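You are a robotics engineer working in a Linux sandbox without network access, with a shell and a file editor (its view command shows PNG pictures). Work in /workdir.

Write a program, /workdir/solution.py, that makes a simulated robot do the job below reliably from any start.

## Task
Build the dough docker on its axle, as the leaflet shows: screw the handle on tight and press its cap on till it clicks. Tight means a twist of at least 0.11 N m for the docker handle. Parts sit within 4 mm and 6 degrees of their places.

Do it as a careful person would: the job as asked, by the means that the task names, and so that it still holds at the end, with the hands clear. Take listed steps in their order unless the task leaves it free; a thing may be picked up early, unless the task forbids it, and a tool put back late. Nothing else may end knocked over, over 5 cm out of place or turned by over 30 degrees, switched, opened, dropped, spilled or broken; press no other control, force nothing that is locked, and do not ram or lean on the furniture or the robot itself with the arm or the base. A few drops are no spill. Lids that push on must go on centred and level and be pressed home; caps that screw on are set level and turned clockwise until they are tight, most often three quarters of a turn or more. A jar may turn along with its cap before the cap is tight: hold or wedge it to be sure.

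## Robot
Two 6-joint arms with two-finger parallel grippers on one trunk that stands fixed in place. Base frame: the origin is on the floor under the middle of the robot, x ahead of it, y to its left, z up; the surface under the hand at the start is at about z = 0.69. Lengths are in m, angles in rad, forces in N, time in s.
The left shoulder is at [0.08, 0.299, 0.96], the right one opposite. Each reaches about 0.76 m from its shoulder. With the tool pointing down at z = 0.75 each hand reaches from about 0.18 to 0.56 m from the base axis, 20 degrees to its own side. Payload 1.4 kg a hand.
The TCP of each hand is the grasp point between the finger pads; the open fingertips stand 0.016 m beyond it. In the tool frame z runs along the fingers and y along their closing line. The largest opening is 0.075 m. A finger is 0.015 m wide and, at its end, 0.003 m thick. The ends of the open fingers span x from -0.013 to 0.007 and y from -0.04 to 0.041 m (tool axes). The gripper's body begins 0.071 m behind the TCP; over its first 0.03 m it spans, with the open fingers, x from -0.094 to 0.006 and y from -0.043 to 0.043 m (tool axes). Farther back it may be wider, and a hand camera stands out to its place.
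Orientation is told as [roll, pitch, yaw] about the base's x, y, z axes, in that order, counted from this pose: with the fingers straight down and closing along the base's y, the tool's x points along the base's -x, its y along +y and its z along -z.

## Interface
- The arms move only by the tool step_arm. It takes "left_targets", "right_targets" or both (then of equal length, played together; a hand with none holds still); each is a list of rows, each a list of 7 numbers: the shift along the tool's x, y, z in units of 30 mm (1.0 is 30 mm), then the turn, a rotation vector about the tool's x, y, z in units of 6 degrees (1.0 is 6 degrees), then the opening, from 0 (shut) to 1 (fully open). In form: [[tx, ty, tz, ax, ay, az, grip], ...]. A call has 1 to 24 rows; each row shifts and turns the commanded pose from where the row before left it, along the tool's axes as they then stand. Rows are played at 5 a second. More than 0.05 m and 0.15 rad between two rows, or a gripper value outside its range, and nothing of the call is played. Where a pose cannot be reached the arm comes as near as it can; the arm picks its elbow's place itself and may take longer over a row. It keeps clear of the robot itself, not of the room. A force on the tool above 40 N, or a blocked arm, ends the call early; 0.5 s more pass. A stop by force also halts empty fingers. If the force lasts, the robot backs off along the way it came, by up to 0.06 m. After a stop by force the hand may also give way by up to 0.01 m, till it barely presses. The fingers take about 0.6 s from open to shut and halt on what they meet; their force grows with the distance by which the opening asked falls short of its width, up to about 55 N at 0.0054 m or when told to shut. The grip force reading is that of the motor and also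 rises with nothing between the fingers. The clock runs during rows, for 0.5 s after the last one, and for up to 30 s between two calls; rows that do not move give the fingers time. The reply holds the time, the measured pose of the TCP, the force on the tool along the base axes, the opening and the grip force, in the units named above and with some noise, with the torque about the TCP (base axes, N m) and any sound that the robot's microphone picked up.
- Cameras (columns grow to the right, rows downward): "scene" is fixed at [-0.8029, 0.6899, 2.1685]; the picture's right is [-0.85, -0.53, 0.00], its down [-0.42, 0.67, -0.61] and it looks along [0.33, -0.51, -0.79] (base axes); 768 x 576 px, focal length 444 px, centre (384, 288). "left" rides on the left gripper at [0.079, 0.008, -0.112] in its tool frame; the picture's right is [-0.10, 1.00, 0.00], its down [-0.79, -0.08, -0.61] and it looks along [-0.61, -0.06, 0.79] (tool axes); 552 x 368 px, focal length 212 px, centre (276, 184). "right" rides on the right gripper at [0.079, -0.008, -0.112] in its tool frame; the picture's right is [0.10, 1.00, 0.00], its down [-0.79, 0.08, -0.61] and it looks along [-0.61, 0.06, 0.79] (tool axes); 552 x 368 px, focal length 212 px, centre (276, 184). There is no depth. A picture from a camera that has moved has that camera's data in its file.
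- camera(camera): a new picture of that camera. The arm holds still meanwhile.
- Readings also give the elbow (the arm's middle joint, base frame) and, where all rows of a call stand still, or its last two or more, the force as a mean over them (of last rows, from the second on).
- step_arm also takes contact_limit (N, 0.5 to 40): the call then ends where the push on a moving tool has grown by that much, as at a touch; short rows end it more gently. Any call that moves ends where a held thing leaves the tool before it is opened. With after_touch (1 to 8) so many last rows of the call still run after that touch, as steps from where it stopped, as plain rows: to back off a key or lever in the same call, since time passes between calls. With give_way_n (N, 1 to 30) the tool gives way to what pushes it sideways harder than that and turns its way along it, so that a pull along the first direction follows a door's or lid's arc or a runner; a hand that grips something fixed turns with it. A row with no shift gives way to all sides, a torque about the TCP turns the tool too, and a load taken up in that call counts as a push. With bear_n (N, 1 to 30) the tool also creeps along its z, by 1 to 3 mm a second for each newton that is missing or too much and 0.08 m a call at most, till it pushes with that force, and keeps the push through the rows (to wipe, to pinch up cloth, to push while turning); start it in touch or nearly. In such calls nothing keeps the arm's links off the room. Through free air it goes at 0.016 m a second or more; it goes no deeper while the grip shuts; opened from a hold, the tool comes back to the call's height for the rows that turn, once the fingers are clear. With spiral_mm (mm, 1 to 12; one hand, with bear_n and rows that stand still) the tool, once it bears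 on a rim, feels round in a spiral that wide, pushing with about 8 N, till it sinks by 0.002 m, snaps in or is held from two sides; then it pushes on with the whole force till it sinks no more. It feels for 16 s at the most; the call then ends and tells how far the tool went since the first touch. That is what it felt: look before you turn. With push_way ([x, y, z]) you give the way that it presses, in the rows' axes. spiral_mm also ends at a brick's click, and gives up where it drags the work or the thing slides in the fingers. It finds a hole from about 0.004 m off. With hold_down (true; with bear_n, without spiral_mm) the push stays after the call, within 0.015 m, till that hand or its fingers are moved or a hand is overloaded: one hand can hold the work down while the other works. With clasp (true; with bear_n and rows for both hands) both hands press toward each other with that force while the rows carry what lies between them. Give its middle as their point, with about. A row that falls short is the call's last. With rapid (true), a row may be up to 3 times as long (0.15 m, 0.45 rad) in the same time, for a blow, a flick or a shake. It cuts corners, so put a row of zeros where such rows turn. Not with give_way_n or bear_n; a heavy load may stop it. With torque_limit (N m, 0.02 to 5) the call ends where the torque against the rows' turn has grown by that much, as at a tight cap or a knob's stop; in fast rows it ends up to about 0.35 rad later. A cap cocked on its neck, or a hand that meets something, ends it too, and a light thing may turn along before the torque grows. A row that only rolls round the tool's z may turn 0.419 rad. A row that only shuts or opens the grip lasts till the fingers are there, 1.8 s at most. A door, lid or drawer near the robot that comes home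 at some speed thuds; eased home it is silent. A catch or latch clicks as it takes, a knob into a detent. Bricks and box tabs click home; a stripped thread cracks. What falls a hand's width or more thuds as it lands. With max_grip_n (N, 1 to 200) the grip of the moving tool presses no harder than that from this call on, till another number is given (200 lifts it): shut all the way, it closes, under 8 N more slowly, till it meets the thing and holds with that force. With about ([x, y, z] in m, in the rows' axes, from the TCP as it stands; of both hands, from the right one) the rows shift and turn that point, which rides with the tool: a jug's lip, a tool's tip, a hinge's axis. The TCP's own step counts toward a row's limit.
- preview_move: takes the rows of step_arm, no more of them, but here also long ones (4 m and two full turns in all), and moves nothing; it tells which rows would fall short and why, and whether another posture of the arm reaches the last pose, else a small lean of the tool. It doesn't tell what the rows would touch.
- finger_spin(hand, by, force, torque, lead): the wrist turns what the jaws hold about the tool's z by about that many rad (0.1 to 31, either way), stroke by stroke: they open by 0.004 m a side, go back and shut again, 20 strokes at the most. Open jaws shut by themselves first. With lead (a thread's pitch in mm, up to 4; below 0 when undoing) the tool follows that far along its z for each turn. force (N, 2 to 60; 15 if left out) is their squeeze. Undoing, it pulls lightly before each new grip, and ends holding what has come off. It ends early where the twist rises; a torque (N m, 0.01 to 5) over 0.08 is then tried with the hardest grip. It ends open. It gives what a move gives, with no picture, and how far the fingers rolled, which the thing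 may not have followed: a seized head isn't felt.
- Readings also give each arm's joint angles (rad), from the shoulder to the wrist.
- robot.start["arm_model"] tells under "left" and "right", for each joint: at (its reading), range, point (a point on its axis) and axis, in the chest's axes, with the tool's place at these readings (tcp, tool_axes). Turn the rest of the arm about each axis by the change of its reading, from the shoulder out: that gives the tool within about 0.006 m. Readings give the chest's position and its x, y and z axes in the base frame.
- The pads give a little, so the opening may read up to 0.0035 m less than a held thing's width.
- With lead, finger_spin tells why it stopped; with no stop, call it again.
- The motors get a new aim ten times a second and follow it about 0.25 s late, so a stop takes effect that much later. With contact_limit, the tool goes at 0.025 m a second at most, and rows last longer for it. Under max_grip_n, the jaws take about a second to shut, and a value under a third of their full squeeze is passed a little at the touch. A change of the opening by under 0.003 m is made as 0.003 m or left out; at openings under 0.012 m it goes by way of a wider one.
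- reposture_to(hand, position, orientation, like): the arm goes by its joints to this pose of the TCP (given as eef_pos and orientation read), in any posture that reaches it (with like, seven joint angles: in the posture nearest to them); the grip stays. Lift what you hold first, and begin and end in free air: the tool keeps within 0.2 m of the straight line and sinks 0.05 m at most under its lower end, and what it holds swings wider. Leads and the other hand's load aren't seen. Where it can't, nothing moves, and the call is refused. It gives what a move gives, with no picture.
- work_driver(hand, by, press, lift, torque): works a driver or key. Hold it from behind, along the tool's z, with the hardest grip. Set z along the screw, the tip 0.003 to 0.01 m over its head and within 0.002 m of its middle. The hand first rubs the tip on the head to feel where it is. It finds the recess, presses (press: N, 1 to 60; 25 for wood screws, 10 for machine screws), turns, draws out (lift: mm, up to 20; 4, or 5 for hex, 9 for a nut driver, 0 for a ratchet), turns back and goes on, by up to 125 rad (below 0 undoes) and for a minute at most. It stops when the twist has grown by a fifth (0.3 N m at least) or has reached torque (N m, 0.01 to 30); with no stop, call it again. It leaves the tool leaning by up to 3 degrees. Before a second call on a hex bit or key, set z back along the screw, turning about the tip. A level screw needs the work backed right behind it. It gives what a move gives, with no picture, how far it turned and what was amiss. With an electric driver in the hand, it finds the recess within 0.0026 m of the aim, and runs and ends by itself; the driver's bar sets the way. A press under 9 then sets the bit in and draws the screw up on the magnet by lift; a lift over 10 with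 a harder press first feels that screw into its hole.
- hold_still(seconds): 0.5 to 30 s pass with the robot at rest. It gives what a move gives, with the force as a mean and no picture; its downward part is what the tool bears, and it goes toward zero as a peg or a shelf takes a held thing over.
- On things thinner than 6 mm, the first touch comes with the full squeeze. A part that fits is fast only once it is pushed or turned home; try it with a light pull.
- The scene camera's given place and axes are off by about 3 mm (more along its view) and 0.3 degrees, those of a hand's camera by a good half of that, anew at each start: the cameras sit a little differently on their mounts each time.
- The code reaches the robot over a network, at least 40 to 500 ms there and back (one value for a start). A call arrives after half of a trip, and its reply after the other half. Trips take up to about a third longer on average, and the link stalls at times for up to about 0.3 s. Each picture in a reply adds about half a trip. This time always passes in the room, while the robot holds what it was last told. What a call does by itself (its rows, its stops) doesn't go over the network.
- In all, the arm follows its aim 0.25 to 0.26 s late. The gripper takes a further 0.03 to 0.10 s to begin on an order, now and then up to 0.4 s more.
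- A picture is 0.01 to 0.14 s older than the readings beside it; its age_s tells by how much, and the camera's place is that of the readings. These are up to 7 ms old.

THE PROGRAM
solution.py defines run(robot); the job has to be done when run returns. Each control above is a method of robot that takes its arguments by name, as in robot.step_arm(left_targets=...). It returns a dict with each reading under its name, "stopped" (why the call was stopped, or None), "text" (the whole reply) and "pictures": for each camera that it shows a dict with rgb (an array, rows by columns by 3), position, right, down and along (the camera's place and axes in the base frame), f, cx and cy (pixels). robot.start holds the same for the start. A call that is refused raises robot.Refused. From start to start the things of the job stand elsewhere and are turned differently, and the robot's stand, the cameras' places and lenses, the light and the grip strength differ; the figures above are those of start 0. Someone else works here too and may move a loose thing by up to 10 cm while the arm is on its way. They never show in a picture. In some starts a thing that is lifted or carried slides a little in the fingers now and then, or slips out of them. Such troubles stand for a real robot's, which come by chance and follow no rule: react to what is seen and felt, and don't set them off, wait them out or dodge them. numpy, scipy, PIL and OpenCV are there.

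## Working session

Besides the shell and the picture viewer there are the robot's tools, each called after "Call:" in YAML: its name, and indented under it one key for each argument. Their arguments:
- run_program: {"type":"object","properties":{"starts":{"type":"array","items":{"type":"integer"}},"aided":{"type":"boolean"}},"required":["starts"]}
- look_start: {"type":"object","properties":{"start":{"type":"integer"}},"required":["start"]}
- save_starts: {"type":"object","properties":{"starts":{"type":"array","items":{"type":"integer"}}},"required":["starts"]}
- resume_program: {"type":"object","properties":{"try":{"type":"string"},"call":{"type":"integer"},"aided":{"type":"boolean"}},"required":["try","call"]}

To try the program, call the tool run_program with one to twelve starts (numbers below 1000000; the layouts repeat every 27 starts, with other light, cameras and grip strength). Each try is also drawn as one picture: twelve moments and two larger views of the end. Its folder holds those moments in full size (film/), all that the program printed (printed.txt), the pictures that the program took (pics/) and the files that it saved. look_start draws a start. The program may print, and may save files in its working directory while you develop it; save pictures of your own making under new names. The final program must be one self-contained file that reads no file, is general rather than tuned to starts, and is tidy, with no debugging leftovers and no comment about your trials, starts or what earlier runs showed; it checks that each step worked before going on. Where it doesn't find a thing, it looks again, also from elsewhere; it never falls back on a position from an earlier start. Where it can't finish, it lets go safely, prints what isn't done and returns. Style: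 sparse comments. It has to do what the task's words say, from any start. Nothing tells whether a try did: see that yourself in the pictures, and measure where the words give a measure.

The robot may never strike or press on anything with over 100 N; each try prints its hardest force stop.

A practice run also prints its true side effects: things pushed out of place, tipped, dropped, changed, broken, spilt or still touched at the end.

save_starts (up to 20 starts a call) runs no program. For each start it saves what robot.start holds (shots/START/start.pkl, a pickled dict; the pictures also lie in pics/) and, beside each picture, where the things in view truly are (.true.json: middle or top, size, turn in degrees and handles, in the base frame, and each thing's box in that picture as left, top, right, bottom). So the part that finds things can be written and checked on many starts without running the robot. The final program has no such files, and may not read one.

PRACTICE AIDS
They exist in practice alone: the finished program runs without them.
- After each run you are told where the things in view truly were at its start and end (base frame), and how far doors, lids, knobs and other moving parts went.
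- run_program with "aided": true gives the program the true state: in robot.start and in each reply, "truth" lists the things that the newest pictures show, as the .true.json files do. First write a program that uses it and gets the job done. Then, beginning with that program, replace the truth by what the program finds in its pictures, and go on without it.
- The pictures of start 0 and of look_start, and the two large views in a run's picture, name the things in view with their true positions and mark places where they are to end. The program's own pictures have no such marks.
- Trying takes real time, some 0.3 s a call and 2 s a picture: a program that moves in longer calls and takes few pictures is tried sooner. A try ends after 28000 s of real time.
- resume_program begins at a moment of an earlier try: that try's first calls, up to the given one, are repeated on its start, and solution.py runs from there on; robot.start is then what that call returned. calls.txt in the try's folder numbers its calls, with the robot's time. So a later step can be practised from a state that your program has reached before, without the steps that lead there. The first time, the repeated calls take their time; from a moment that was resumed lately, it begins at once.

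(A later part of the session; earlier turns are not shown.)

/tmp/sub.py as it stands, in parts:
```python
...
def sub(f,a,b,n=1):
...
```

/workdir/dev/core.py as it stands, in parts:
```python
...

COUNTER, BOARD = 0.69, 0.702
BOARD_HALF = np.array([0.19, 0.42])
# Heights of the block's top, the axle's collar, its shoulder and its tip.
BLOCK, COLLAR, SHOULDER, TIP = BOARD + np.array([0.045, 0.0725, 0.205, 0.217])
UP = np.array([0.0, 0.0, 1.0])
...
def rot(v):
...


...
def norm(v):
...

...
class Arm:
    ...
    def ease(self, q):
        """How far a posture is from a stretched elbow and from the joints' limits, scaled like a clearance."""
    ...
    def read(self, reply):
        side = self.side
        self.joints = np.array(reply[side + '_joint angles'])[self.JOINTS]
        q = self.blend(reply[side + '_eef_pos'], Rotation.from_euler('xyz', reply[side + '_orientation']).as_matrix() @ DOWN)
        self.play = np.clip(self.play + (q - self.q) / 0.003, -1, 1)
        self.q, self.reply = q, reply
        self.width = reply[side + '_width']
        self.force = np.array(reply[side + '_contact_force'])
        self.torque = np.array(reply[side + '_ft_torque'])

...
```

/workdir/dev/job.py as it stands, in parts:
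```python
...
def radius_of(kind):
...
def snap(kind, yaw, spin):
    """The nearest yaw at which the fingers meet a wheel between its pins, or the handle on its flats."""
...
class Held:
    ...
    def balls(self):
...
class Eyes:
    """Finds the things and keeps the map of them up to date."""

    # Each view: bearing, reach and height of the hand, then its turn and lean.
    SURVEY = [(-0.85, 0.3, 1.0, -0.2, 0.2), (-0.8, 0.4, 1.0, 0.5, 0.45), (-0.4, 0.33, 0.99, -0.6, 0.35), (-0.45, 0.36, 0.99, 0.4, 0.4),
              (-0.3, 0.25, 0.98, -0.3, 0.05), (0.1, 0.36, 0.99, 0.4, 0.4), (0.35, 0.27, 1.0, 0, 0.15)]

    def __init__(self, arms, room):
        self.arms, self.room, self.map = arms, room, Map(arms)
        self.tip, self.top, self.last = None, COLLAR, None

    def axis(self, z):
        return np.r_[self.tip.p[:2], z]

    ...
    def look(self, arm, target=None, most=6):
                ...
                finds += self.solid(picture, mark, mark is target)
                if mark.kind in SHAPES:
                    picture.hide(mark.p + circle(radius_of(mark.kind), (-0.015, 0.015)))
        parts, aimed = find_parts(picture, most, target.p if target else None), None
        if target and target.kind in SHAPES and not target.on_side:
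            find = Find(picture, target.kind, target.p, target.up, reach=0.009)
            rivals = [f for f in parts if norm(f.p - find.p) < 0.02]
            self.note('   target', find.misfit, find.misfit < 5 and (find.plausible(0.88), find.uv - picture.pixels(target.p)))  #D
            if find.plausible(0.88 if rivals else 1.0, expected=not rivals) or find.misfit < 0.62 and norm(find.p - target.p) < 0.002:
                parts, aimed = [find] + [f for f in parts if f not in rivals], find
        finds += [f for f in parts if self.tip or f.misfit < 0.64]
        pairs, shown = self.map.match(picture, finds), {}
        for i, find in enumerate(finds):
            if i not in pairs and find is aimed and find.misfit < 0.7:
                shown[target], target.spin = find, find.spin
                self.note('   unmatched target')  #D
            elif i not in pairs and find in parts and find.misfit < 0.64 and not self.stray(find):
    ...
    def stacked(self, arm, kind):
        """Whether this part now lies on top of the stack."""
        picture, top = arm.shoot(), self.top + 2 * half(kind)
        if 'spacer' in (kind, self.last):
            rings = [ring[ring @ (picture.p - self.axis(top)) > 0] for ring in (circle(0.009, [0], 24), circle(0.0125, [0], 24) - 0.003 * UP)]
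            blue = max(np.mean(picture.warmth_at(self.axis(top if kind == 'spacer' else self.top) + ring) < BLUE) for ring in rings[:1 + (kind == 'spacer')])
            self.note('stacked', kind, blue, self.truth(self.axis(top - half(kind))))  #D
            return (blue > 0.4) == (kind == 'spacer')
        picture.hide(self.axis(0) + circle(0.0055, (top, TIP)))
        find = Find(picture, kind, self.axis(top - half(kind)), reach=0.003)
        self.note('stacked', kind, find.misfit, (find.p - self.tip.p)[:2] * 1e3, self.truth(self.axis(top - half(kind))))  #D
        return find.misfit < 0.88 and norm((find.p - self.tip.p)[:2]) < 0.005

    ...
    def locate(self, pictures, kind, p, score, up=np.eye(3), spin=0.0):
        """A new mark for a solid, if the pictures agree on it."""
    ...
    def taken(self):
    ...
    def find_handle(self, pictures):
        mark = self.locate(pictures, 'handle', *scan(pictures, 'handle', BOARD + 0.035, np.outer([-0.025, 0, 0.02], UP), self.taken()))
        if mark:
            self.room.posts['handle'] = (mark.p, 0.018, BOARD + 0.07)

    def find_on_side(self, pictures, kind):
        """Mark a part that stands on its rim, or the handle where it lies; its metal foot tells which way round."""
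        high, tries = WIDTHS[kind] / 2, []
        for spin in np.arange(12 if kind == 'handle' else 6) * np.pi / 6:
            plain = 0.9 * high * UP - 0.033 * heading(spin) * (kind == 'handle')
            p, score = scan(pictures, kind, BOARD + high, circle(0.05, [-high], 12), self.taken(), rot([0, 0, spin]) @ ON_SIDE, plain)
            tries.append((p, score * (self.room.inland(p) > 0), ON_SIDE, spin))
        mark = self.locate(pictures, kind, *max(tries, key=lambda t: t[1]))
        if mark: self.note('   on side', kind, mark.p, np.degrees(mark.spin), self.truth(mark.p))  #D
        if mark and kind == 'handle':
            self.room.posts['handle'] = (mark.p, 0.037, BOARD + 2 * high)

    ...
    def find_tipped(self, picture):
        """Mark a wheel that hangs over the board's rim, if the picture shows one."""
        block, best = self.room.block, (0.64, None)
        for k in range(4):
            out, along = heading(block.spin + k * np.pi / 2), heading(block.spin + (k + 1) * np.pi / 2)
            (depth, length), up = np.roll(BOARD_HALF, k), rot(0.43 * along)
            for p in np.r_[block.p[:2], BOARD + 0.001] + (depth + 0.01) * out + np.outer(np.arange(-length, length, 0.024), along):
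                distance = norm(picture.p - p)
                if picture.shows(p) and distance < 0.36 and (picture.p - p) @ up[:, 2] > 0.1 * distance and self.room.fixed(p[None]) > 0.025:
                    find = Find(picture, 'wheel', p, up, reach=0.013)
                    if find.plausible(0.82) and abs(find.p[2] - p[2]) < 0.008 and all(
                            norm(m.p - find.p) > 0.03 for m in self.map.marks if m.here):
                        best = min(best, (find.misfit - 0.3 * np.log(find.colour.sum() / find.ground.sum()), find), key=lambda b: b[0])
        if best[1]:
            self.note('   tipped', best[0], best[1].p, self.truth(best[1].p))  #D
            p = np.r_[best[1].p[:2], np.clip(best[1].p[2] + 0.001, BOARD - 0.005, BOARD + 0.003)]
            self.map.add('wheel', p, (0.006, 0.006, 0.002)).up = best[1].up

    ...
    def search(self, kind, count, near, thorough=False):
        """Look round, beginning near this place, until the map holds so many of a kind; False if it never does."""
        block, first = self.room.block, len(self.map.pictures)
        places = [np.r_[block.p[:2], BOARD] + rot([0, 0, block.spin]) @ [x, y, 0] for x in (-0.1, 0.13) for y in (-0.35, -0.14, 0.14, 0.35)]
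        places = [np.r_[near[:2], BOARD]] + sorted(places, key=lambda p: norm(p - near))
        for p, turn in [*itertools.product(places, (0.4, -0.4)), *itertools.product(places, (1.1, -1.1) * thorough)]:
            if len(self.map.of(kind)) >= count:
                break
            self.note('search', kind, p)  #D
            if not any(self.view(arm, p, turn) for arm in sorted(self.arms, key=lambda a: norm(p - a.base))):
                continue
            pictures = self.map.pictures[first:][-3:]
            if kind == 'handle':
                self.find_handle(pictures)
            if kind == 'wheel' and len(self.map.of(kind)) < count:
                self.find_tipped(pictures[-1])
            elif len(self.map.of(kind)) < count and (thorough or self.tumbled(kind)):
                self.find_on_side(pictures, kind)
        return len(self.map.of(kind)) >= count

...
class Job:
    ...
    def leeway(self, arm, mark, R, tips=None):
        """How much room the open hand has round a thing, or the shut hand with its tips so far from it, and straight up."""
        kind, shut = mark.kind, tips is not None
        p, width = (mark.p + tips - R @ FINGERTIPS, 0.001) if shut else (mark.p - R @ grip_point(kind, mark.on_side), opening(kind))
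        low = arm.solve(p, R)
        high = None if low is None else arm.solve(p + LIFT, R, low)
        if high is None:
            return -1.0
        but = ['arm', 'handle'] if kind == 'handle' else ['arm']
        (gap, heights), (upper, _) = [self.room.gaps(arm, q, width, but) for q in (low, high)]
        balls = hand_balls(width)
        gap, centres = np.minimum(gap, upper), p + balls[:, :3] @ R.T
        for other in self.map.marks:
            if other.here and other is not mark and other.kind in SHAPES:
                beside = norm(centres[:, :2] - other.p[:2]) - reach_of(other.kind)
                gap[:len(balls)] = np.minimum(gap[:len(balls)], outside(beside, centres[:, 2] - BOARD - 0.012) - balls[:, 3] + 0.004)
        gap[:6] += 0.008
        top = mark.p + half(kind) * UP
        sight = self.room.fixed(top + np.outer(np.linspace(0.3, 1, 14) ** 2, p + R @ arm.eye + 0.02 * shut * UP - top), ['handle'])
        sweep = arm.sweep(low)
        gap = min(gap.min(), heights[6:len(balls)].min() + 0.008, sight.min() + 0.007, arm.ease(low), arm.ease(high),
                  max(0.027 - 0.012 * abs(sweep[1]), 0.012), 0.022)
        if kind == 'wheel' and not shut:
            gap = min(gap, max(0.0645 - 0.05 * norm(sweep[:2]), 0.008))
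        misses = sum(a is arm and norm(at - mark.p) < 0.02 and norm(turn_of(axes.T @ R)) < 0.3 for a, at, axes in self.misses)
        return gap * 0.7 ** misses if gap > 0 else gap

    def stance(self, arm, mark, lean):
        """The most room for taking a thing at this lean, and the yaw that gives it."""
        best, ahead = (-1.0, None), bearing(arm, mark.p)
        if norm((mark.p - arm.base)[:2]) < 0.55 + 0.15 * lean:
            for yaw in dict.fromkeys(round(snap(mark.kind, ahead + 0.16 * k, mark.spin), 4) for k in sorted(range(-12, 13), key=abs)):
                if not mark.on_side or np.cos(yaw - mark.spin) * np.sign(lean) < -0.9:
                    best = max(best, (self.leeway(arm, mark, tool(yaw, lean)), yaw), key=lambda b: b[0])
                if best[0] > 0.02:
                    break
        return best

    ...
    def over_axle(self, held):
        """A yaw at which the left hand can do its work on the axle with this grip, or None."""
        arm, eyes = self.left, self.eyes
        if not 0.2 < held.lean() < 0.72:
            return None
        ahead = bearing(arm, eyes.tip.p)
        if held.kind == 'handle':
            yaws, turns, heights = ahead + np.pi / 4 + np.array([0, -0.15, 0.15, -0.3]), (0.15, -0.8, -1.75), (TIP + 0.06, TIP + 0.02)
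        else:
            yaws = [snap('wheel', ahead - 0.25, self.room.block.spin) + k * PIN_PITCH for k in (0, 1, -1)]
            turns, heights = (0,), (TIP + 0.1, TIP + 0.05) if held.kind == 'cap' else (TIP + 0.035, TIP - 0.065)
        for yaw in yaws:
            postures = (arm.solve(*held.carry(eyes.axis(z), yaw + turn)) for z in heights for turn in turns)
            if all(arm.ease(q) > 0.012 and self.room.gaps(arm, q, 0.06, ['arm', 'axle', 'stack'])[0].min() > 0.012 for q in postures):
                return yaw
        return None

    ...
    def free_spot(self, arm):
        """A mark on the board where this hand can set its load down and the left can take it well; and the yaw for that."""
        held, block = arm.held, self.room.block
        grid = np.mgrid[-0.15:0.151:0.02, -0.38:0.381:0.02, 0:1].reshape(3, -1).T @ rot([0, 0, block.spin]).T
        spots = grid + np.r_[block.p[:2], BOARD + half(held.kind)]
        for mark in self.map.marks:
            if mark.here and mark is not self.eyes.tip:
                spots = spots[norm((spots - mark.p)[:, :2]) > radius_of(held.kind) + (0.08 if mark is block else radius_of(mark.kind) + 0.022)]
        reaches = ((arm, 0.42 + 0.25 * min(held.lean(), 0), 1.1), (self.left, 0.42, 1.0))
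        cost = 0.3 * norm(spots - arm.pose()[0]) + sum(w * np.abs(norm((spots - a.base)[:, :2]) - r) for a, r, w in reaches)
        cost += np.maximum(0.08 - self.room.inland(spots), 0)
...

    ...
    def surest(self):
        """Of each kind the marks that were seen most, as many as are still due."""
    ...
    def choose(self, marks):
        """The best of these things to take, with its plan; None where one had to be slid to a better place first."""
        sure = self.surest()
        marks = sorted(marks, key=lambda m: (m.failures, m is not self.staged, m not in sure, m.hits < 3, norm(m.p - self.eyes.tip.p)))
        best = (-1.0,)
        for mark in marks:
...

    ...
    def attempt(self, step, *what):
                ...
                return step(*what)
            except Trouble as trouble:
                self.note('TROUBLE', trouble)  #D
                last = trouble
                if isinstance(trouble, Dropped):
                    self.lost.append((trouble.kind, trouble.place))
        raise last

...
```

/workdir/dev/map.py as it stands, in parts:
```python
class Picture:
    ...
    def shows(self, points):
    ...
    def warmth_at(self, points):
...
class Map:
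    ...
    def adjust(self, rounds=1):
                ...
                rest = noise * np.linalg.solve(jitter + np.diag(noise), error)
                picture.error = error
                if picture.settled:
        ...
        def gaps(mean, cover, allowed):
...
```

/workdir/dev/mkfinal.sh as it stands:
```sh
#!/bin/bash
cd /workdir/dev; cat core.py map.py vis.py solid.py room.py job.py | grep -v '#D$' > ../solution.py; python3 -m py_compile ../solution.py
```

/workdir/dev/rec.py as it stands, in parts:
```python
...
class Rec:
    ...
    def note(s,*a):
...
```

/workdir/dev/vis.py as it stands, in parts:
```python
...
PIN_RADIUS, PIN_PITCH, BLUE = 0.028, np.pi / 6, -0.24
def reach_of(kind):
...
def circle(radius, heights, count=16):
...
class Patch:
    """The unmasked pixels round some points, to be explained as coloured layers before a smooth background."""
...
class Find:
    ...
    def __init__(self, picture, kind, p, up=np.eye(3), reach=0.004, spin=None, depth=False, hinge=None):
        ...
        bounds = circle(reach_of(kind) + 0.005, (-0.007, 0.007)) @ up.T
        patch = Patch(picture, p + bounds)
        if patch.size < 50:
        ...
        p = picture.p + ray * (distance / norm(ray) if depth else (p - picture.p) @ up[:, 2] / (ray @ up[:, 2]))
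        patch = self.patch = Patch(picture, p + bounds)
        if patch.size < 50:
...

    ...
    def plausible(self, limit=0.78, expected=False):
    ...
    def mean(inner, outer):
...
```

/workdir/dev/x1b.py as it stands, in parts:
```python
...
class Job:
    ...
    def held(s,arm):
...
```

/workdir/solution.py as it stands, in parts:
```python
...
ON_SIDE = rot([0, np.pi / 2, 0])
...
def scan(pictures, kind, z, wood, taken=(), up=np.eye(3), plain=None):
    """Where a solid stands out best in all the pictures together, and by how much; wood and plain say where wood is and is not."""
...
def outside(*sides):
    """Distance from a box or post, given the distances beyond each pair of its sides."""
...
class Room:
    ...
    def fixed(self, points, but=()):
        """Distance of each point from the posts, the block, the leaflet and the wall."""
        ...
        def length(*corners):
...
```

```bash
cd /workdir; cat > /tmp/e3.py <<'EOF'
from sub import *
sub('core.py',"COUNTER, BOARD = 0.69, 0.702\nBOARD_HALF = np.array([0.19, 0.42])","# Height of the board's top, and half its depth and length.\nBOARD, BOARD_HALF = 0.702, np.array([0.19, 0.42])")
sub('core.py',"self.torque = np.array(reply[side + '_ft_torque'])","self.torque = np.array(reply[side + '_ft_torque'])  #D")
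sub('map.py',"picture.error = error","picture.error = error  #D")
sub('vis.py',"patch = self.patch = Patch(","patch = Patch(")
sub('job.py',"""    SURVEY = [(-0.85, 0.3, 1.0, -0.2, 0.2), (-0.8, 0.4, 1.0, 0.5, 0.45), (-0.4, 0.33, 0.99, -0.6, 0.35), (-0.45, 0.36, 0.99, 0.4, 0.4),
              (-0.3,""","""    SURVEY = [(-0.85, 0.3, 1.0, -0.2, 0.2), (-0.8, 0.4, 1.0, 0.5, 0.45), (-0.4, 0.33, 0.99, -0.6, 0.35),
              (-0.45, 0.36, 0.99, 0.4, 0.4), (-0.3,""")
sub('job.py',"""            if find.plausible(0.88 if rivals else 1.0, expected=not rivals) or find.misfit < 0.62 and norm(find.p - target.p) < 0.002:""",
"""            exact = find.misfit < 0.62 and norm(find.p - target.p) < 0.002
            if exact or find.plausible(0.88 if rivals else 1.0, expected=not rivals):""")
sub('job.py',"""            rings = [ring[ring @ (picture.p - self.axis(top)) > 0] for ring in (circle(0.009, [0], 24), circle(0.0125, [0], 24) - 0.003 * UP)]
            blue = max(np.mean(picture.warmth_at(self.axis(top if kind == 'spacer' else self.top) + ring) < BLUE) for ring in rings[:1 + (kind == 'spacer')])
""","""            face, side = circle(0.009, [0], 24), circle(0.0125, [-0.003], 24)
            centre, rings = (self.axis(top), [face, side]) if kind == 'spacer' else (self.axis(self.top), [face])
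            blue = max(np.mean(picture.warmth_at(centre + r[r @ (picture.p - self.axis(top)) > 0]) < BLUE) for r in rings)
""")
sub('job.py',"""        mark = self.locate(pictures, 'handle', *scan(pictures, 'handle', BOARD + 0.035, np.outer([-0.025, 0, 0.02], UP), self.taken()))
""","""        best = scan(pictures, 'handle', BOARD + 0.035, np.outer([-0.025, 0, 0.02], UP), self.taken())
        mark = self.locate(pictures, 'handle', *best)
""")
sub('job.py',"""            p, score = scan(pictures, kind, BOARD + high, circle(0.05, [-high], 12), self.taken(), rot([0, 0, spin]) @ ON_SIDE, plain)
""","""            axes = rot([0, 0, spin]) @ ON_SIDE
            p, score = scan(pictures, kind, BOARD + high, circle(0.05, [-high], 12), self.taken(), axes, plain)
""")
sub('job.py',"""                if picture.shows(p) and distance < 0.36 and (picture.p - p) @ up[:, 2] > 0.1 * distance and self.room.fixed(p[None]) > 0.025:
""","""                facing = (picture.p - p) @ up[:, 2] > 0.1 * distance
                if picture.shows(p) and distance < 0.36 and facing and self.room.fixed(p[None]) > 0.025:
""")
sub('job.py',"""                        best = min(best, (find.misfit - 0.3 * np.log(find.colour.sum() / find.ground.sum()), find), key=lambda b: b[0])
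""","""                        cost = find.misfit - 0.3 * np.log(find.colour.sum() / find.ground.sum())
                        best = min(best, (cost, find), key=lambda b: b[0])
""")
sub('job.py',"""        places = [np.r_[block.p[:2], BOARD] + rot([0, 0, block.spin]) @ [x, y, 0] for x in (-0.1, 0.13) for y in (-0.35, -0.14, 0.14, 0.35)]
""","""        places = [np.r_[block.p[:2], BOARD] + rot([0, 0, block.spin]) @ [x, y, 0]
                  for x in (-0.1, 0.13) for y in (-0.35, -0.14, 0.14, 0.35)]
""")
sub('job.py',"""                beside = norm(centres[:, :2] - other.p[:2]) - reach_of(other.kind)
                gap[:len(balls)] = np.minimum(gap[:len(balls)], outside(beside, centres[:, 2] - BOARD - 0.012) - balls[:, 3] + 0.004)
""","""                apart = outside(norm(centres[:, :2] - other.p[:2]) - reach_of(other.kind), centres[:, 2] - BOARD - 0.012)
                gap[:len(balls)] = np.minimum(gap[:len(balls)], apart - balls[:, 3] + 0.004)
""")
sub('job.py',"""            for yaw in dict.fromkeys(round(snap(mark.kind, ahead + 0.16 * k, mark.spin), 4) for k in sorted(range(-12, 13), key=abs)):
""","""            yaws = [round(snap(mark.kind, ahead + 0.16 * k, mark.spin), 4) for k in sorted(range(-12, 13), key=abs)]
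            for yaw in dict.fromkeys(yaws):
""")
sub('job.py',"""            yaws, turns, heights = ahead + np.pi / 4 + np.array([0, -0.15, 0.15, -0.3]), (0.15, -0.8, -1.75), (TIP + 0.06, TIP + 0.02)
""","""            yaws = ahead + np.pi / 4 + np.array([0, -0.15, 0.15, -0.3])
            turns, heights = (0.15, -0.8, -1.75), (TIP + 0.06, TIP + 0.02)
""")
sub('job.py',"""            if all(arm.ease(q) > 0.012 and self.room.gaps(arm, q, 0.06, ['arm', 'axle', 'stack'])[0].min() > 0.012 for q in postures):
""","""            if all(arm.ease(q) > 0.012 and self.room.gaps(arm, q, 0.06, ['arm', 'axle', 'stack'])[0].min() > 0.012
                   for q in postures):
""")
sub('job.py',"""                spots = spots[norm((spots - mark.p)[:, :2]) > radius_of(held.kind) + (0.08 if mark is block else radius_of(mark.kind) + 0.022)]
""","""                keep = 0.08 if mark is block else radius_of(mark.kind) + 0.022
                spots = spots[norm((spots - mark.p)[:, :2]) > radius_of(held.kind) + keep]
""")
sub('job.py',"""        sure = self.surest()
        marks = sorted(marks, key=lambda m: (m.failures, m is not self.staged, m not in sure, m.hits < 3, norm(m.p - self.eyes.tip.p)))
""","""        sure, tip = self.surest(), self.eyes.tip
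        marks = sorted(marks, key=lambda m: (m.failures, m is not self.staged, m not in sure, m.hits < 3, norm(m.p - tip.p)))
""")
sub('job.py',"""            except Trouble as trouble:
                self.note('TROUBLE', trouble)  #D
""","""            except (Trouble, ValueError, cv2.error) as trouble:
                self.note('TROUBLE', trouble)  #D
                if not isinstance(trouble, Trouble): import traceback; self.note('Error', traceback.format_exc())  #D
""")
sub('job.py',"""        except Trouble as trouble:
            print(f'Stopped: {trouble}.')
        except Exception:  #D
            import traceback; robot.note(traceback.format_exc()); print('CRASH')  #D
""","""        except Exception as trouble:
            print(f'Stopped: {trouble}.')
            import traceback; robot.note(traceback.format_exc())  #D
""")
EOF
PYTHONPATH=/tmp python3 /tmp/e3.py; dev/mkfinal.sh; python3 /tmp/lint.py; python3 - <<'EOF'
import re
s=open('/workdir/solution.py').read()
print('triple blank',len(re.findall(r'\n\n\n\n',s)), 'double blank within class',len(re.findall(r'\n\n\n    ',s)), 'no blank before def',len(re.findall(r'[^\n]\n    def (?!cost|residual|gaps|grow|pose|score|mean|clear|passable|length)',s)), max(map(len,s.splitlines())))
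print(re.findall(r'[^\n]*[^\n]\n    def [a-z_]*',s))
EOF
tail -45 solution.py
```

```text
unused def run
triple blank 0 double blank within class 0 no blank before def 4 133
['    @staticmethod\n    def load', '    @cached_property\n    def edges', '    @cached_property\n    def slopes', '    @property\n    def on_side', '    """Robust Gauss-Newton on parameters that are scaled to about a pixel each."""\n    def cost']
        return True

    def fit(self, kind, place, check):
        for _ in range(4):
            if self.attempt(check, kind, self.attempt(self.bring, kind, place)):
                self.due[kind] -= 1
                self.todo.pop(0)
                return
            self.lost.append((kind, self.eyes.tip.p))
        raise Trouble(f'the {kind} does not stay on the axle')

    def build(self):
        self.attempt(self.eyes.survey)
        self.lost += [(kind, self.eyes.tip.p) for kind in self.due]
        with suppress(Trouble):
            self.attempt(self.clear_block)
        for kind in STACK:
            self.fit(kind, self.thread, self.threaded)
        self.fit('handle', self.seat_handle, self.seated)
        self.attempt(self.tighten)
        if not self.attempt(self.seated, 'handle', True, SHOULDER):
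            raise Trouble('the handle is not seen on the axle')
        self.todo.pop(0)
        self.fit('cap', self.seat_cap, self.capped)

    def retire(self):
        """Set down what is held and take both hands away."""
        for arm in self.arms:
            try:
                self.attempt(self.room.park, arm)
            except Trouble:
                if arm.held:
                    arm.sink(arm.held.p, BOARD - 0.01)
                    arm.release(OPENING)
                self.attempt(self.room.park, arm)


def run(robot):
    job = Job(robot)
    for stage in (job.build, job.retire):
        try:
            stage()
        except Exception as trouble:
            print(f'Stopped: {trouble}.')
    print('Not done: ' + ', '.join(job.todo) + '.' if job.todo else 'The docker is built.')
```

```bash
cd /workdir; cp dev/job.py dev/job_v9.py; cp solution.py dev/final_v9.py; md5sum solution.py
```

```text
e66222d6448b9d5e93a6062c0e8e5a79  solution.py
```

Call:
run_program:
  starts: [1000,1001,1002,1003,1004,1005,1006,1007]

```text
start 1000: the program ran to its end; ended at 1945 s after 941 calls; force stops 0; side effects: none; picture: runs/039_start1000/film.png
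truly, at the start (base frame, m): end flange middle [0.354, 0.075, 0.706], turned -90.0 degrees; pin wheel middle [0.586, 0.107, 0.706], turned 91.0 degrees; spacer ring middle [0.569, -0.07, 0.706], turned -56.0 degrees; pin wheel middle [0.604, 0.249, 0.706], turned -56.0 degrees; spacer ring middle [0.559, -0.14, 0.706], turned -22.0 degrees; pin wheel middle [0.633, 0.392, 0.706], turned 146.0 degrees; spacer ring middle [0.574, -0.21, 0.706], turned 12.0 degrees; pin wheel middle [0.386, 0.266, 0.706], turned -9.0 degrees; spacer ring middle [0.435, -0.097, 0.706], turned -18.0 degrees; pin wheel middle [0.484, 0.265, 0.706], turned 63.0 degrees; spacer ring middle [0.479, -0.15, 0.706], turned 80.0 degrees; pin wheel middle [0.421, 0.38, 0.706], turned -168.0 degrees; spacer ring middle [0.494, -0.22, 0.706], turned 114.0 degrees; pin wheel middle [0.433, 0.144, 0.706], turned 132.0 degrees; end flange middle [0.354, -0.005, 0.706], turned 148.0 degrees; docker handle middle [0.534, -0.285, 0.737], turned -90.0 degrees
truly, at the end (base frame, m): pin wheel middle [0.459, 0.04, 0.822], turned 58.0 degrees; pin wheel middle [0.459, 0.04, 0.856], turned -91.0 degrees; pin wheel middle [0.459, 0.04, 0.889], turned 95.0 degrees; pin wheel middle [0.459, 0.04, 0.839], turned -62.0 degrees; pin wheel middle [0.459, 0.04, 0.805], turned 32.0 degrees; pin wheel middle [0.459, 0.04, 0.872], turned 150.0 degrees; pin wheel middle [0.459, 0.04, 0.788], turned 114.0 degrees; end flange middle [0.459, 0.04, 0.898], turned 151.0 degrees; docker handle middle [0.459, 0.04, 0.942], turned 11.0 degrees; handle cap middle [0.459, 0.04, 0.975], turned 91.0 degrees
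The docker is built.

start 1001: the program ran to its end; ended at 1866 s after 904 calls; force stops 0; side effects: none; picture: runs/039_start1001/film.png
truly, at the start (base frame, m): end flange middle [0.354, 0.075, 0.706], turned -90.0 degrees; pin wheel middle [0.399, 0.238, 0.706], turned -7.0 degrees; spacer ring middle [0.569, -0.07, 0.706], turned -56.0 degrees; pin wheel middle [0.572, 0.115, 0.706], turned -24.0 degrees; spacer ring middle [0.559, -0.14, 0.706], turned -22.0 degrees; pin wheel middle [0.376, 0.319, 0.706], turned -63.0 degrees; spacer ring middle [0.574, -0.21, 0.706], turned 12.0 degrees; pin wheel middle [0.552, 0.406, 0.706], turned -74.0 degrees; spacer ring middle [0.516, -0.061, 0.706], turned 167.0 degrees; pin wheel middle [0.484, 0.265, 0.706], turned 63.0 degrees; spacer ring middle [0.479, -0.15, 0.706], turned 80.0 degrees; pin wheel middle [0.449, 0.423, 0.706], turned 23.0 degrees; spacer ring middle [0.494, -0.22, 0.706], turned 114.0 degrees; pin wheel middle [0.283, 0.163, 0.706], turned -143.0 degrees; end flange middle [0.354, -0.005, 0.706], turned 148.0 degrees; docker handle middle [0.534, -0.285, 0.737], turned -90.0 degrees
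truly, at the end (base frame, m): end flange middle [0.459, 0.04, 0.898], turned -81.0 degrees; pin wheel middle [0.46, 0.04, 0.805], turned -29.0 degrees; pin wheel middle [0.459, 0.04, 0.855], turned -119.0 degrees; pin wheel middle [0.459, 0.04, 0.872], turned -120.0 degrees; pin wheel middle [0.46, 0.04, 0.839], turned 29.0 degrees; pin wheel middle [0.459, 0.04, 0.889], turned -29.0 degrees; pin wheel middle [0.459, 0.04, 0.822], turned 150.0 degrees; docker handle middle [0.459, 0.04, 0.942], turned 13.0 degrees; handle cap middle [0.459, 0.04, 0.975], turned -175.0 degrees
The docker is built.

start 1002: the program ran to its end; ended at 1740 s after 831 calls; force stops 0; side effects: none; picture: runs/039_start1002/film.png
truly, at the start (base frame, m): end flange middle [0.354, 0.175, 0.706], turned -90.0 degrees; pin wheel middle [0.594, 0.201, 0.706], turned 29.0 degrees; spacer ring middle [0.569, 0.03, 0.706], turned -56.0 degrees; pin wheel middle [0.621, 0.337, 0.706], turned -3.0 degrees; spacer ring middle [0.559, -0.04, 0.706], turned -22.0 degrees; pin wheel middle [0.473, 0.51, 0.706], turned -71.0 degrees; spacer ring middle [0.574, -0.11, 0.706], turned 12.0 degrees; pin wheel middle [0.501, 0.248, 0.706], turned 39.0 degrees; spacer ring middle [0.493, 0.062, 0.706], turned 125.0 degrees; pin wheel middle [0.484, 0.365, 0.706], turned 63.0 degrees; spacer ring middle [0.479, -0.05, 0.706], turned 80.0 degrees; pin wheel middle [0.348, 0.414, 0.706], turned 39.0 degrees; spacer ring middle [0.494, -0.12, 0.706], turned 114.0 degrees; pin wheel middle [0.383, 0.321, 0.706], turned -69.0 degrees; end flange middle [0.354, 0.095, 0.706], turned 148.0 degrees; docker handle middle [0.534, -0.185, 0.737], turned -90.0 degrees
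truly, at the end (base frame, m): end flange middle [0.459, 0.14, 0.779], turned -118.0 degrees; pin wheel middle [0.459, 0.139, 0.805], turned 11.0 degrees; pin wheel middle [0.459, 0.14, 0.822], turned -60.0 degrees; pin wheel middle [0.459, 0.139, 0.889], turned -145.0 degrees; pin wheel middle [0.459, 0.139, 0.788], turned 6.0 degrees; pin wheel middle [0.459, 0.139, 0.872], turned 0.0 degrees; pin wheel middle [0.459, 0.14, 0.839], turned -34.0 degrees; pin wheel middle [0.459, 0.139, 0.856], turned -122.0 degrees; end flange middle [0.459, 0.139, 0.898], turned 137.0 degrees; docker handle middle [0.459, 0.14, 0.942], turned 23.0 degrees; handle cap middle [0.459, 0.14, 0.975], turned -111.0 degrees; docker axle middle [0.459, 0.14, 0.81], turned -90.0 degrees; floured tray middle [0.552, -0.524, 0.707], turned -92.0 degrees
The docker is built.

start 1003: the program ran to its end; ended at 1730 s after 800 calls; force stops 0; side effects: none; picture: runs/039_start1003/film.png
truly, at the start (base frame, m): end flange middle [0.354, 0.025, 0.706], turned -90.0 degrees; pin wheel middle [0.376, 0.34, 0.706], turned -77.0 degrees; spacer ring middle [0.569, -0.12, 0.706], turned -56.0 degrees; pin wheel middle [0.644, 0.349, 0.706], turned -43.0 degrees; spacer ring middle [0.559, -0.19, 0.706], turned -22.0 degrees; pin wheel middle [0.368, 0.256, 0.706], turned -155.0 degrees; spacer ring middle [0.574, -0.26, 0.706], turned 12.0 degrees; pin wheel middle [0.293, 0.057, 0.706], turned 93.0 degrees; spacer ring middle [0.461, -0.132, 0.706], turned 150.0 degrees; pin wheel middle [0.484, 0.215, 0.706], turned 63.0 degrees; spacer ring middle [0.479, -0.2, 0.706], turned 80.0 degrees; pin wheel middle [0.322, 0.154, 0.706], turned 64.0 degrees; spacer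 ring middle [0.494, -0.27, 0.706], turned 114.0 degrees; pin wheel middle [0.574, 0.068, 0.706], turned 17.0 degrees; end flange middle [0.354, -0.055, 0.706], turned 148.0 degrees; docker handle middle [0.534, -0.335, 0.737], turned -90.0 degrees
truly, at the end (base frame, m): pin wheel middle [0.459, -0.01, 0.872], turned -119.0 degrees; pin wheel middle [0.459, -0.01, 0.889], turned -93.0 degrees; pin wheel middle [0.459, -0.01, 0.856], turned 178.0 degrees; pin wheel middle [0.459, -0.01, 0.805], turned 117.0 degrees; pin wheel middle [0.459, -0.01, 0.839], turned 29.0 degrees; pin wheel middle [0.459, -0.01, 0.822], turned 59.0 degrees; end flange middle [0.459, -0.01, 0.898], turned 151.0 degrees; docker handle middle [0.459, -0.01, 0.942], turned 7.0 degrees; handle cap middle [0.459, -0.01, 0.975], turned -5.0 degrees
The docker is built.

start 1004: the program ran to its end; ended at 2336 s after 926 calls; force stops 1, the hardest at 40 N; side effects: none; picture: runs/039_start1004/film.png
truly, at the start (base frame, m): end flange middle [0.304, 0.175, 0.706], turned -90.0 degrees; pin wheel middle [0.564, 0.284, 0.706], turned 18.0 degrees; spacer ring middle [0.519, 0.03, 0.706], turned -56.0 degrees; pin wheel middle [0.553, 0.4, 0.706], turned -122.0 degrees; spacer ring middle [0.509, -0.04, 0.706], turned -22.0 degrees; pin wheel middle [0.406, 0.462, 0.706], turned -53.0 degrees; spacer ring middle [0.524, -0.11, 0.706], turned 12.0 degrees; pin wheel middle [0.424, 0.236, 0.706], turned 5.0 degrees; spacer ring middle [0.373, 0.028, 0.706], turned 30.0 degrees; pin wheel middle [0.356, 0.367, 0.706], turned -155.0 degrees; spacer ring middle [0.429, -0.05, 0.706], turned 80.0 degrees; pin wheel middle [0.463, 0.552, 0.706], turned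 -168.0 degrees; spacer ring middle [0.444, -0.12, 0.706], turned 114.0 degrees; pin wheel middle [0.316, 0.253, 0.706], turned 74.0 degrees; end flange middle [0.304, 0.095, 0.706], turned 148.0 degrees; docker handle middle [0.484, -0.185, 0.737], turned -90.0 degrees
truly, at the end (base frame, m): end flange middle [0.409, 0.14, 0.898], turned -63.0 degrees; pin wheel middle [0.409, 0.14, 0.822], turned -31.0 degrees; pin wheel middle [0.409, 0.14, 0.856], turned 179.0 degrees; pin wheel middle [0.409, 0.14, 0.872], turned -120.0 degrees; pin wheel middle [0.409, 0.14, 0.788], turned 2.0 degrees; pin wheel middle [0.409, 0.14, 0.839], turned 149.0 degrees; pin wheel middle [0.409, 0.14, 0.889], turned 121.0 degrees; pin wheel middle [0.409, 0.14, 0.805], turned 61.0 degrees; end flange middle [0.409, 0.14, 0.779], turned 150.0 degrees; docker handle middle [0.409, 0.14, 0.942], turned 20.0 degrees; handle cap middle [0.409, 0.14, 0.975], turned 89.0 degrees; docker axle middle [0.409, 0.14, 0.81], turned -90.0 degrees; floured tray middle [0.515, -0.529, 0.707], turned -88.0 degrees
The docker is built.

start 1005: the program ran to its end; ended at 2034 s after 780 calls; force stops 0; side effects: none; picture: runs/039_start1005/film.png
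truly, at the start (base frame, m): end flange middle [0.404, 0.175, 0.706], turned -90.0 degrees; pin wheel middle [0.677, 0.458, 0.706], turned -37.0 degrees; spacer ring middle [0.619, 0.03, 0.706], turned -56.0 degrees; pin wheel middle [0.548, 0.226, 0.706], turned -91.0 degrees; spacer ring middle [0.609, -0.04, 0.706], turned -22.0 degrees; pin wheel middle [0.452, 0.536, 0.706], turned 98.0 degrees; spacer ring middle [0.624, -0.11, 0.706], turned 12.0 degrees; pin wheel middle [0.424, 0.423, 0.706], turned 99.0 degrees; spacer ring middle [0.482, 0.021, 0.706], turned -30.0 degrees; pin wheel middle [0.534, 0.365, 0.706], turned 63.0 degrees; spacer ring middle [0.529, -0.05, 0.706], turned 80.0 degrees; pin wheel middle [0.555, 0.457, 0.706], turned 76.0 degrees; spacer ring middle [0.544, -0.12, 0.706], turned 114.0 degrees; pin wheel middle [0.464, 0.276, 0.706], turned -114.0 degrees; end flange middle [0.404, 0.095, 0.706], turned 148.0 degrees; docker handle middle [0.584, -0.185, 0.737], turned -90.0 degrees
truly, at the end (base frame, m): pin wheel middle [0.509, 0.14, 0.889], turned -88.0 degrees; pin wheel middle [0.509, 0.14, 0.872], turned 33.0 degrees; pin wheel middle [0.509, 0.14, 0.839], turned 36.0 degrees; pin wheel middle [0.509, 0.141, 0.822], turned 9.0 degrees; pin wheel middle [0.509, 0.14, 0.856], turned 2.0 degrees; pin wheel middle [0.509, 0.14, 0.805], turned -153.0 degrees; end flange middle [0.509, 0.14, 0.898], turned 135.0 degrees; docker handle middle [0.509, 0.14, 0.942], turned -68.0 degrees; handle cap middle [0.509, 0.14, 0.975], turned 172.0 degrees
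The docker is built.

start 1006: the program ran to its end; ended at 1979 s after 897 calls; force stops 0; side effects: none; picture: runs/039_start1006/film.png
truly, at the start (base frame, m): end flange middle [0.354, 0.075, 0.706], turned -90.0 degrees; pin wheel middle [0.573, 0.093, 0.706], turned 40.0 degrees; pin wheel middle [0.455, 0.143, 0.706], turned -145.0 degrees; spacer ring middle [0.559, -0.14, 0.706], turned -22.0 degrees; pin wheel middle [0.364, 0.193, 0.706], turned -3.0 degrees; spacer ring middle [0.574, -0.21, 0.706], turned 12.0 degrees; pin wheel middle [0.56, 0.377, 0.706], turned 159.0 degrees; spacer ring middle [0.538, -0.02, 0.706], turned 17.0 degrees; pin wheel middle [0.478, 0.233, 0.706], turned -24.0 degrees; spacer ring middle [0.479, -0.15, 0.706], turned 80.0 degrees; pin wheel middle [0.326, 0.288, 0.706], turned 90.0 degrees; spacer ring middle [0.494, -0.22, 0.706], turned 114.0 degrees; pin wheel middle [0.425, 0.381, 0.706], turned 108.0 degrees; end flange middle [0.354, -0.005, 0.706], turned 148.0 degrees; docker handle middle [0.534, -0.285, 0.737], turned -90.0 degrees; handle cap middle [0.488, -0.056, 0.708], turned 135.0 degrees
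truly, at the end (base frame, m): pin wheel middle [0.459, 0.04, 0.805], turned 30.0 degrees; pin wheel middle [0.459, 0.04, 0.788], turned -147.0 degrees; pin wheel middle [0.459, 0.04, 0.822], turned -26.0 degrees; pin wheel middle [0.459, 0.04, 0.889], turned 122.0 degrees; pin wheel middle [0.459, 0.04, 0.839], turned -61.0 degrees; pin wheel middle [0.459, 0.04, 0.856], turned 58.0 degrees; pin wheel middle [0.459, 0.04, 0.872], turned 60.0 degrees; end flange middle [0.459, 0.04, 0.898], turned 151.0 degrees; docker handle middle [0.459, 0.04, 0.942], turned 11.0 degrees; handle cap middle [0.459, 0.04, 0.975], turned 60.0 degrees
truly, parts that move: biscuit box inner wall turns from 90 (shut) to 0 (open) degrees: -0 at the start, -0 to -0 on the way, -0 at the end
The docker is built.

start 1007: the program ran to its end; ended at 2326 s after 1027 calls; force stops 0; side effects: none; picture: runs/039_start1007/film.png
truly, at the start (base frame, m): end flange middle [0.254, 0.175, 0.706], turned -90.0 degrees; pin wheel middle [0.49, 0.227, 0.706], turned 62.0 degrees; spacer ring middle [0.469, 0.03, 0.706], turned -56.0 degrees; pin wheel middle [0.564, 0.419, 0.701], turned -125.0 degrees; spacer ring middle [0.459, -0.04, 0.706], turned -22.0 degrees; pin wheel middle [0.274, 0.446, 0.706], turned 34.0 degrees; spacer ring middle [0.474, -0.11, 0.706], turned 12.0 degrees; pin wheel middle [0.251, 0.351, 0.706], turned -52.0 degrees; spacer ring middle [0.346, 0.004, 0.706], turned 150.0 degrees; pin wheel middle [0.384, 0.365, 0.706], turned 63.0 degrees; spacer ring middle [0.379, -0.05, 0.706], turned 80.0 degrees; pin wheel middle [0.37, 0.533, 0.706], turned 89.0 degrees; spacer ring middle [0.394, -0.12, 0.706], turned 114.0 degrees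; pin wheel middle [0.37, 0.214, 0.706], turned -139.0 degrees; end flange middle [0.254, 0.095, 0.706], turned 148.0 degrees; docker handle middle [0.434, -0.185, 0.737], turned -90.0 degrees
truly, at the end (base frame, m): end flange middle [0.358, 0.14, 0.898], turned 133.0 degrees; pin wheel middle [0.359, 0.14, 0.805], turned 24.0 degrees; pin wheel middle [0.359, 0.14, 0.889], turned -150.0 degrees; pin wheel middle [0.358, 0.14, 0.855], turned 60.0 degrees; pin wheel middle [0.358, 0.14, 0.872], turned -94.0 degrees; pin wheel middle [0.359, 0.139, 0.822], turned 9.0 degrees; pin wheel middle [0.359, 0.139, 0.839], turned -27.0 degrees; pin wheel middle [0.359, 0.14, 0.788], turned -125.0 degrees; end flange middle [0.359, 0.14, 0.779], turned 174.0 degrees; docker handle middle [0.359, 0.14, 0.942], turned 18.0 degrees; handle cap middle [0.359, 0.14, 0.975], turned -36.0 degrees; floured tray middle [0.459, -0.502, 0.707], turned -89.0 degrees; docker axle middle [0.359, 0.14, 0.81], turned -90.0 degrees
The docker is built.
```

```bash
cd /workdir; ls runs/039_start1004 | head -20; ls runs/039_start1004/pics | wc -l; head -5 runs/039_start1004/calls.txt | cut -c1-400; grep -n -i "force\|stop" runs/039_start1004/calls.txt | cut -c1-300 | head -20; cat runs/039_start1004/printed.txt
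```

```text
calls.txt
film
film.png
pics
printed.txt
solution.py
358
1 3.8 s step_arm
2 9.2 s step_arm
3 13.0 s step_arm
4 15.7 s step_arm
5 21.5 s step_arm
The docker is built.
```

```bash
cd /workdir; awk '{print $4}' runs/039_start1004/calls.txt | sort | uniq -c; grep -v "step_arm$\|camera$" runs/039_start1004/calls.txt | head; ls runs/039_start1004/pics | head -8; cat runs/039_start1004/pics/$(ls runs/039_start1004/pics | grep json | sed -n 20p); ls runs/039_start1004/film
```

```text
    176 camera
    750 step_arm
000_left.json
000_left.png
000_right.json
000_right.png
000_scene.json
000_scene.png
010_left.json
010_left.png
{"position": [0.4389, 0.1904, 0.8362], "right": [0.6524, 0.7579, 0.008], "down": [0.6682, -0.5801, 0.4657], "along": [0.3576, -0.2985, -0.8849], "f": 212.1, "cx": 276.0, "cy": 184.0, "age_s": 0.039}00_0s.png
01_60s.png
02_123s.png
03_212s.png
04_337s.png
05_526s.png
06_855s.png
07_1058s.png
08_1307s.png
09_1612s.png
10_1991s.png
11_2336s.png
```

```bash
cd /workdir; cat dev/pics.py
```

```text
"""pics.py RUN out cols scale l,t,r,b calls...: montage of logged pictures (turned upright)."""
import sys,pickle,glob,cv2,numpy as np
run=glob.glob('/workdir/runs/%s*'%sys.argv[1])[0]; L=pickle.load(open(run+'/log.pkl','rb'))
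cols=int(sys.argv[3]); sc=float(sys.argv[4]); l,t,r,b=map(int,sys.argv[5].split(',')); ims=[]; ids=[]
for a in sys.argv[6:]:
    if '-' in a: x,y=map(int,a.split('-')); ids+=range(x,min(y+1,len(L)))
    else: ids.append(int(a))
for i in ids:
    if L[i][0]!='camera': continue
    for k,c in L[i][2]['pictures'].items():
        im=cv2.imdecode(c['rgb'],1)[t:b,l:r][::-1,::-1,::-1]
        im=cv2.resize(np.ascontiguousarray(im),None,fx=sc,fy=sc,interpolation=cv2.INTER_CUBIC)
        cv2.putText(im,'%d%s'%(i,k[0]),(3,14),0,0.5,(0,255,255),1); ims.append(im)
while len(ims)%cols: ims.append(ims[0]*0)
cv2.imwrite(sys.argv[2],np.vstack([np.hstack(ims[i:i+cols]) for i in range(0,len(ims),cols)]))
```

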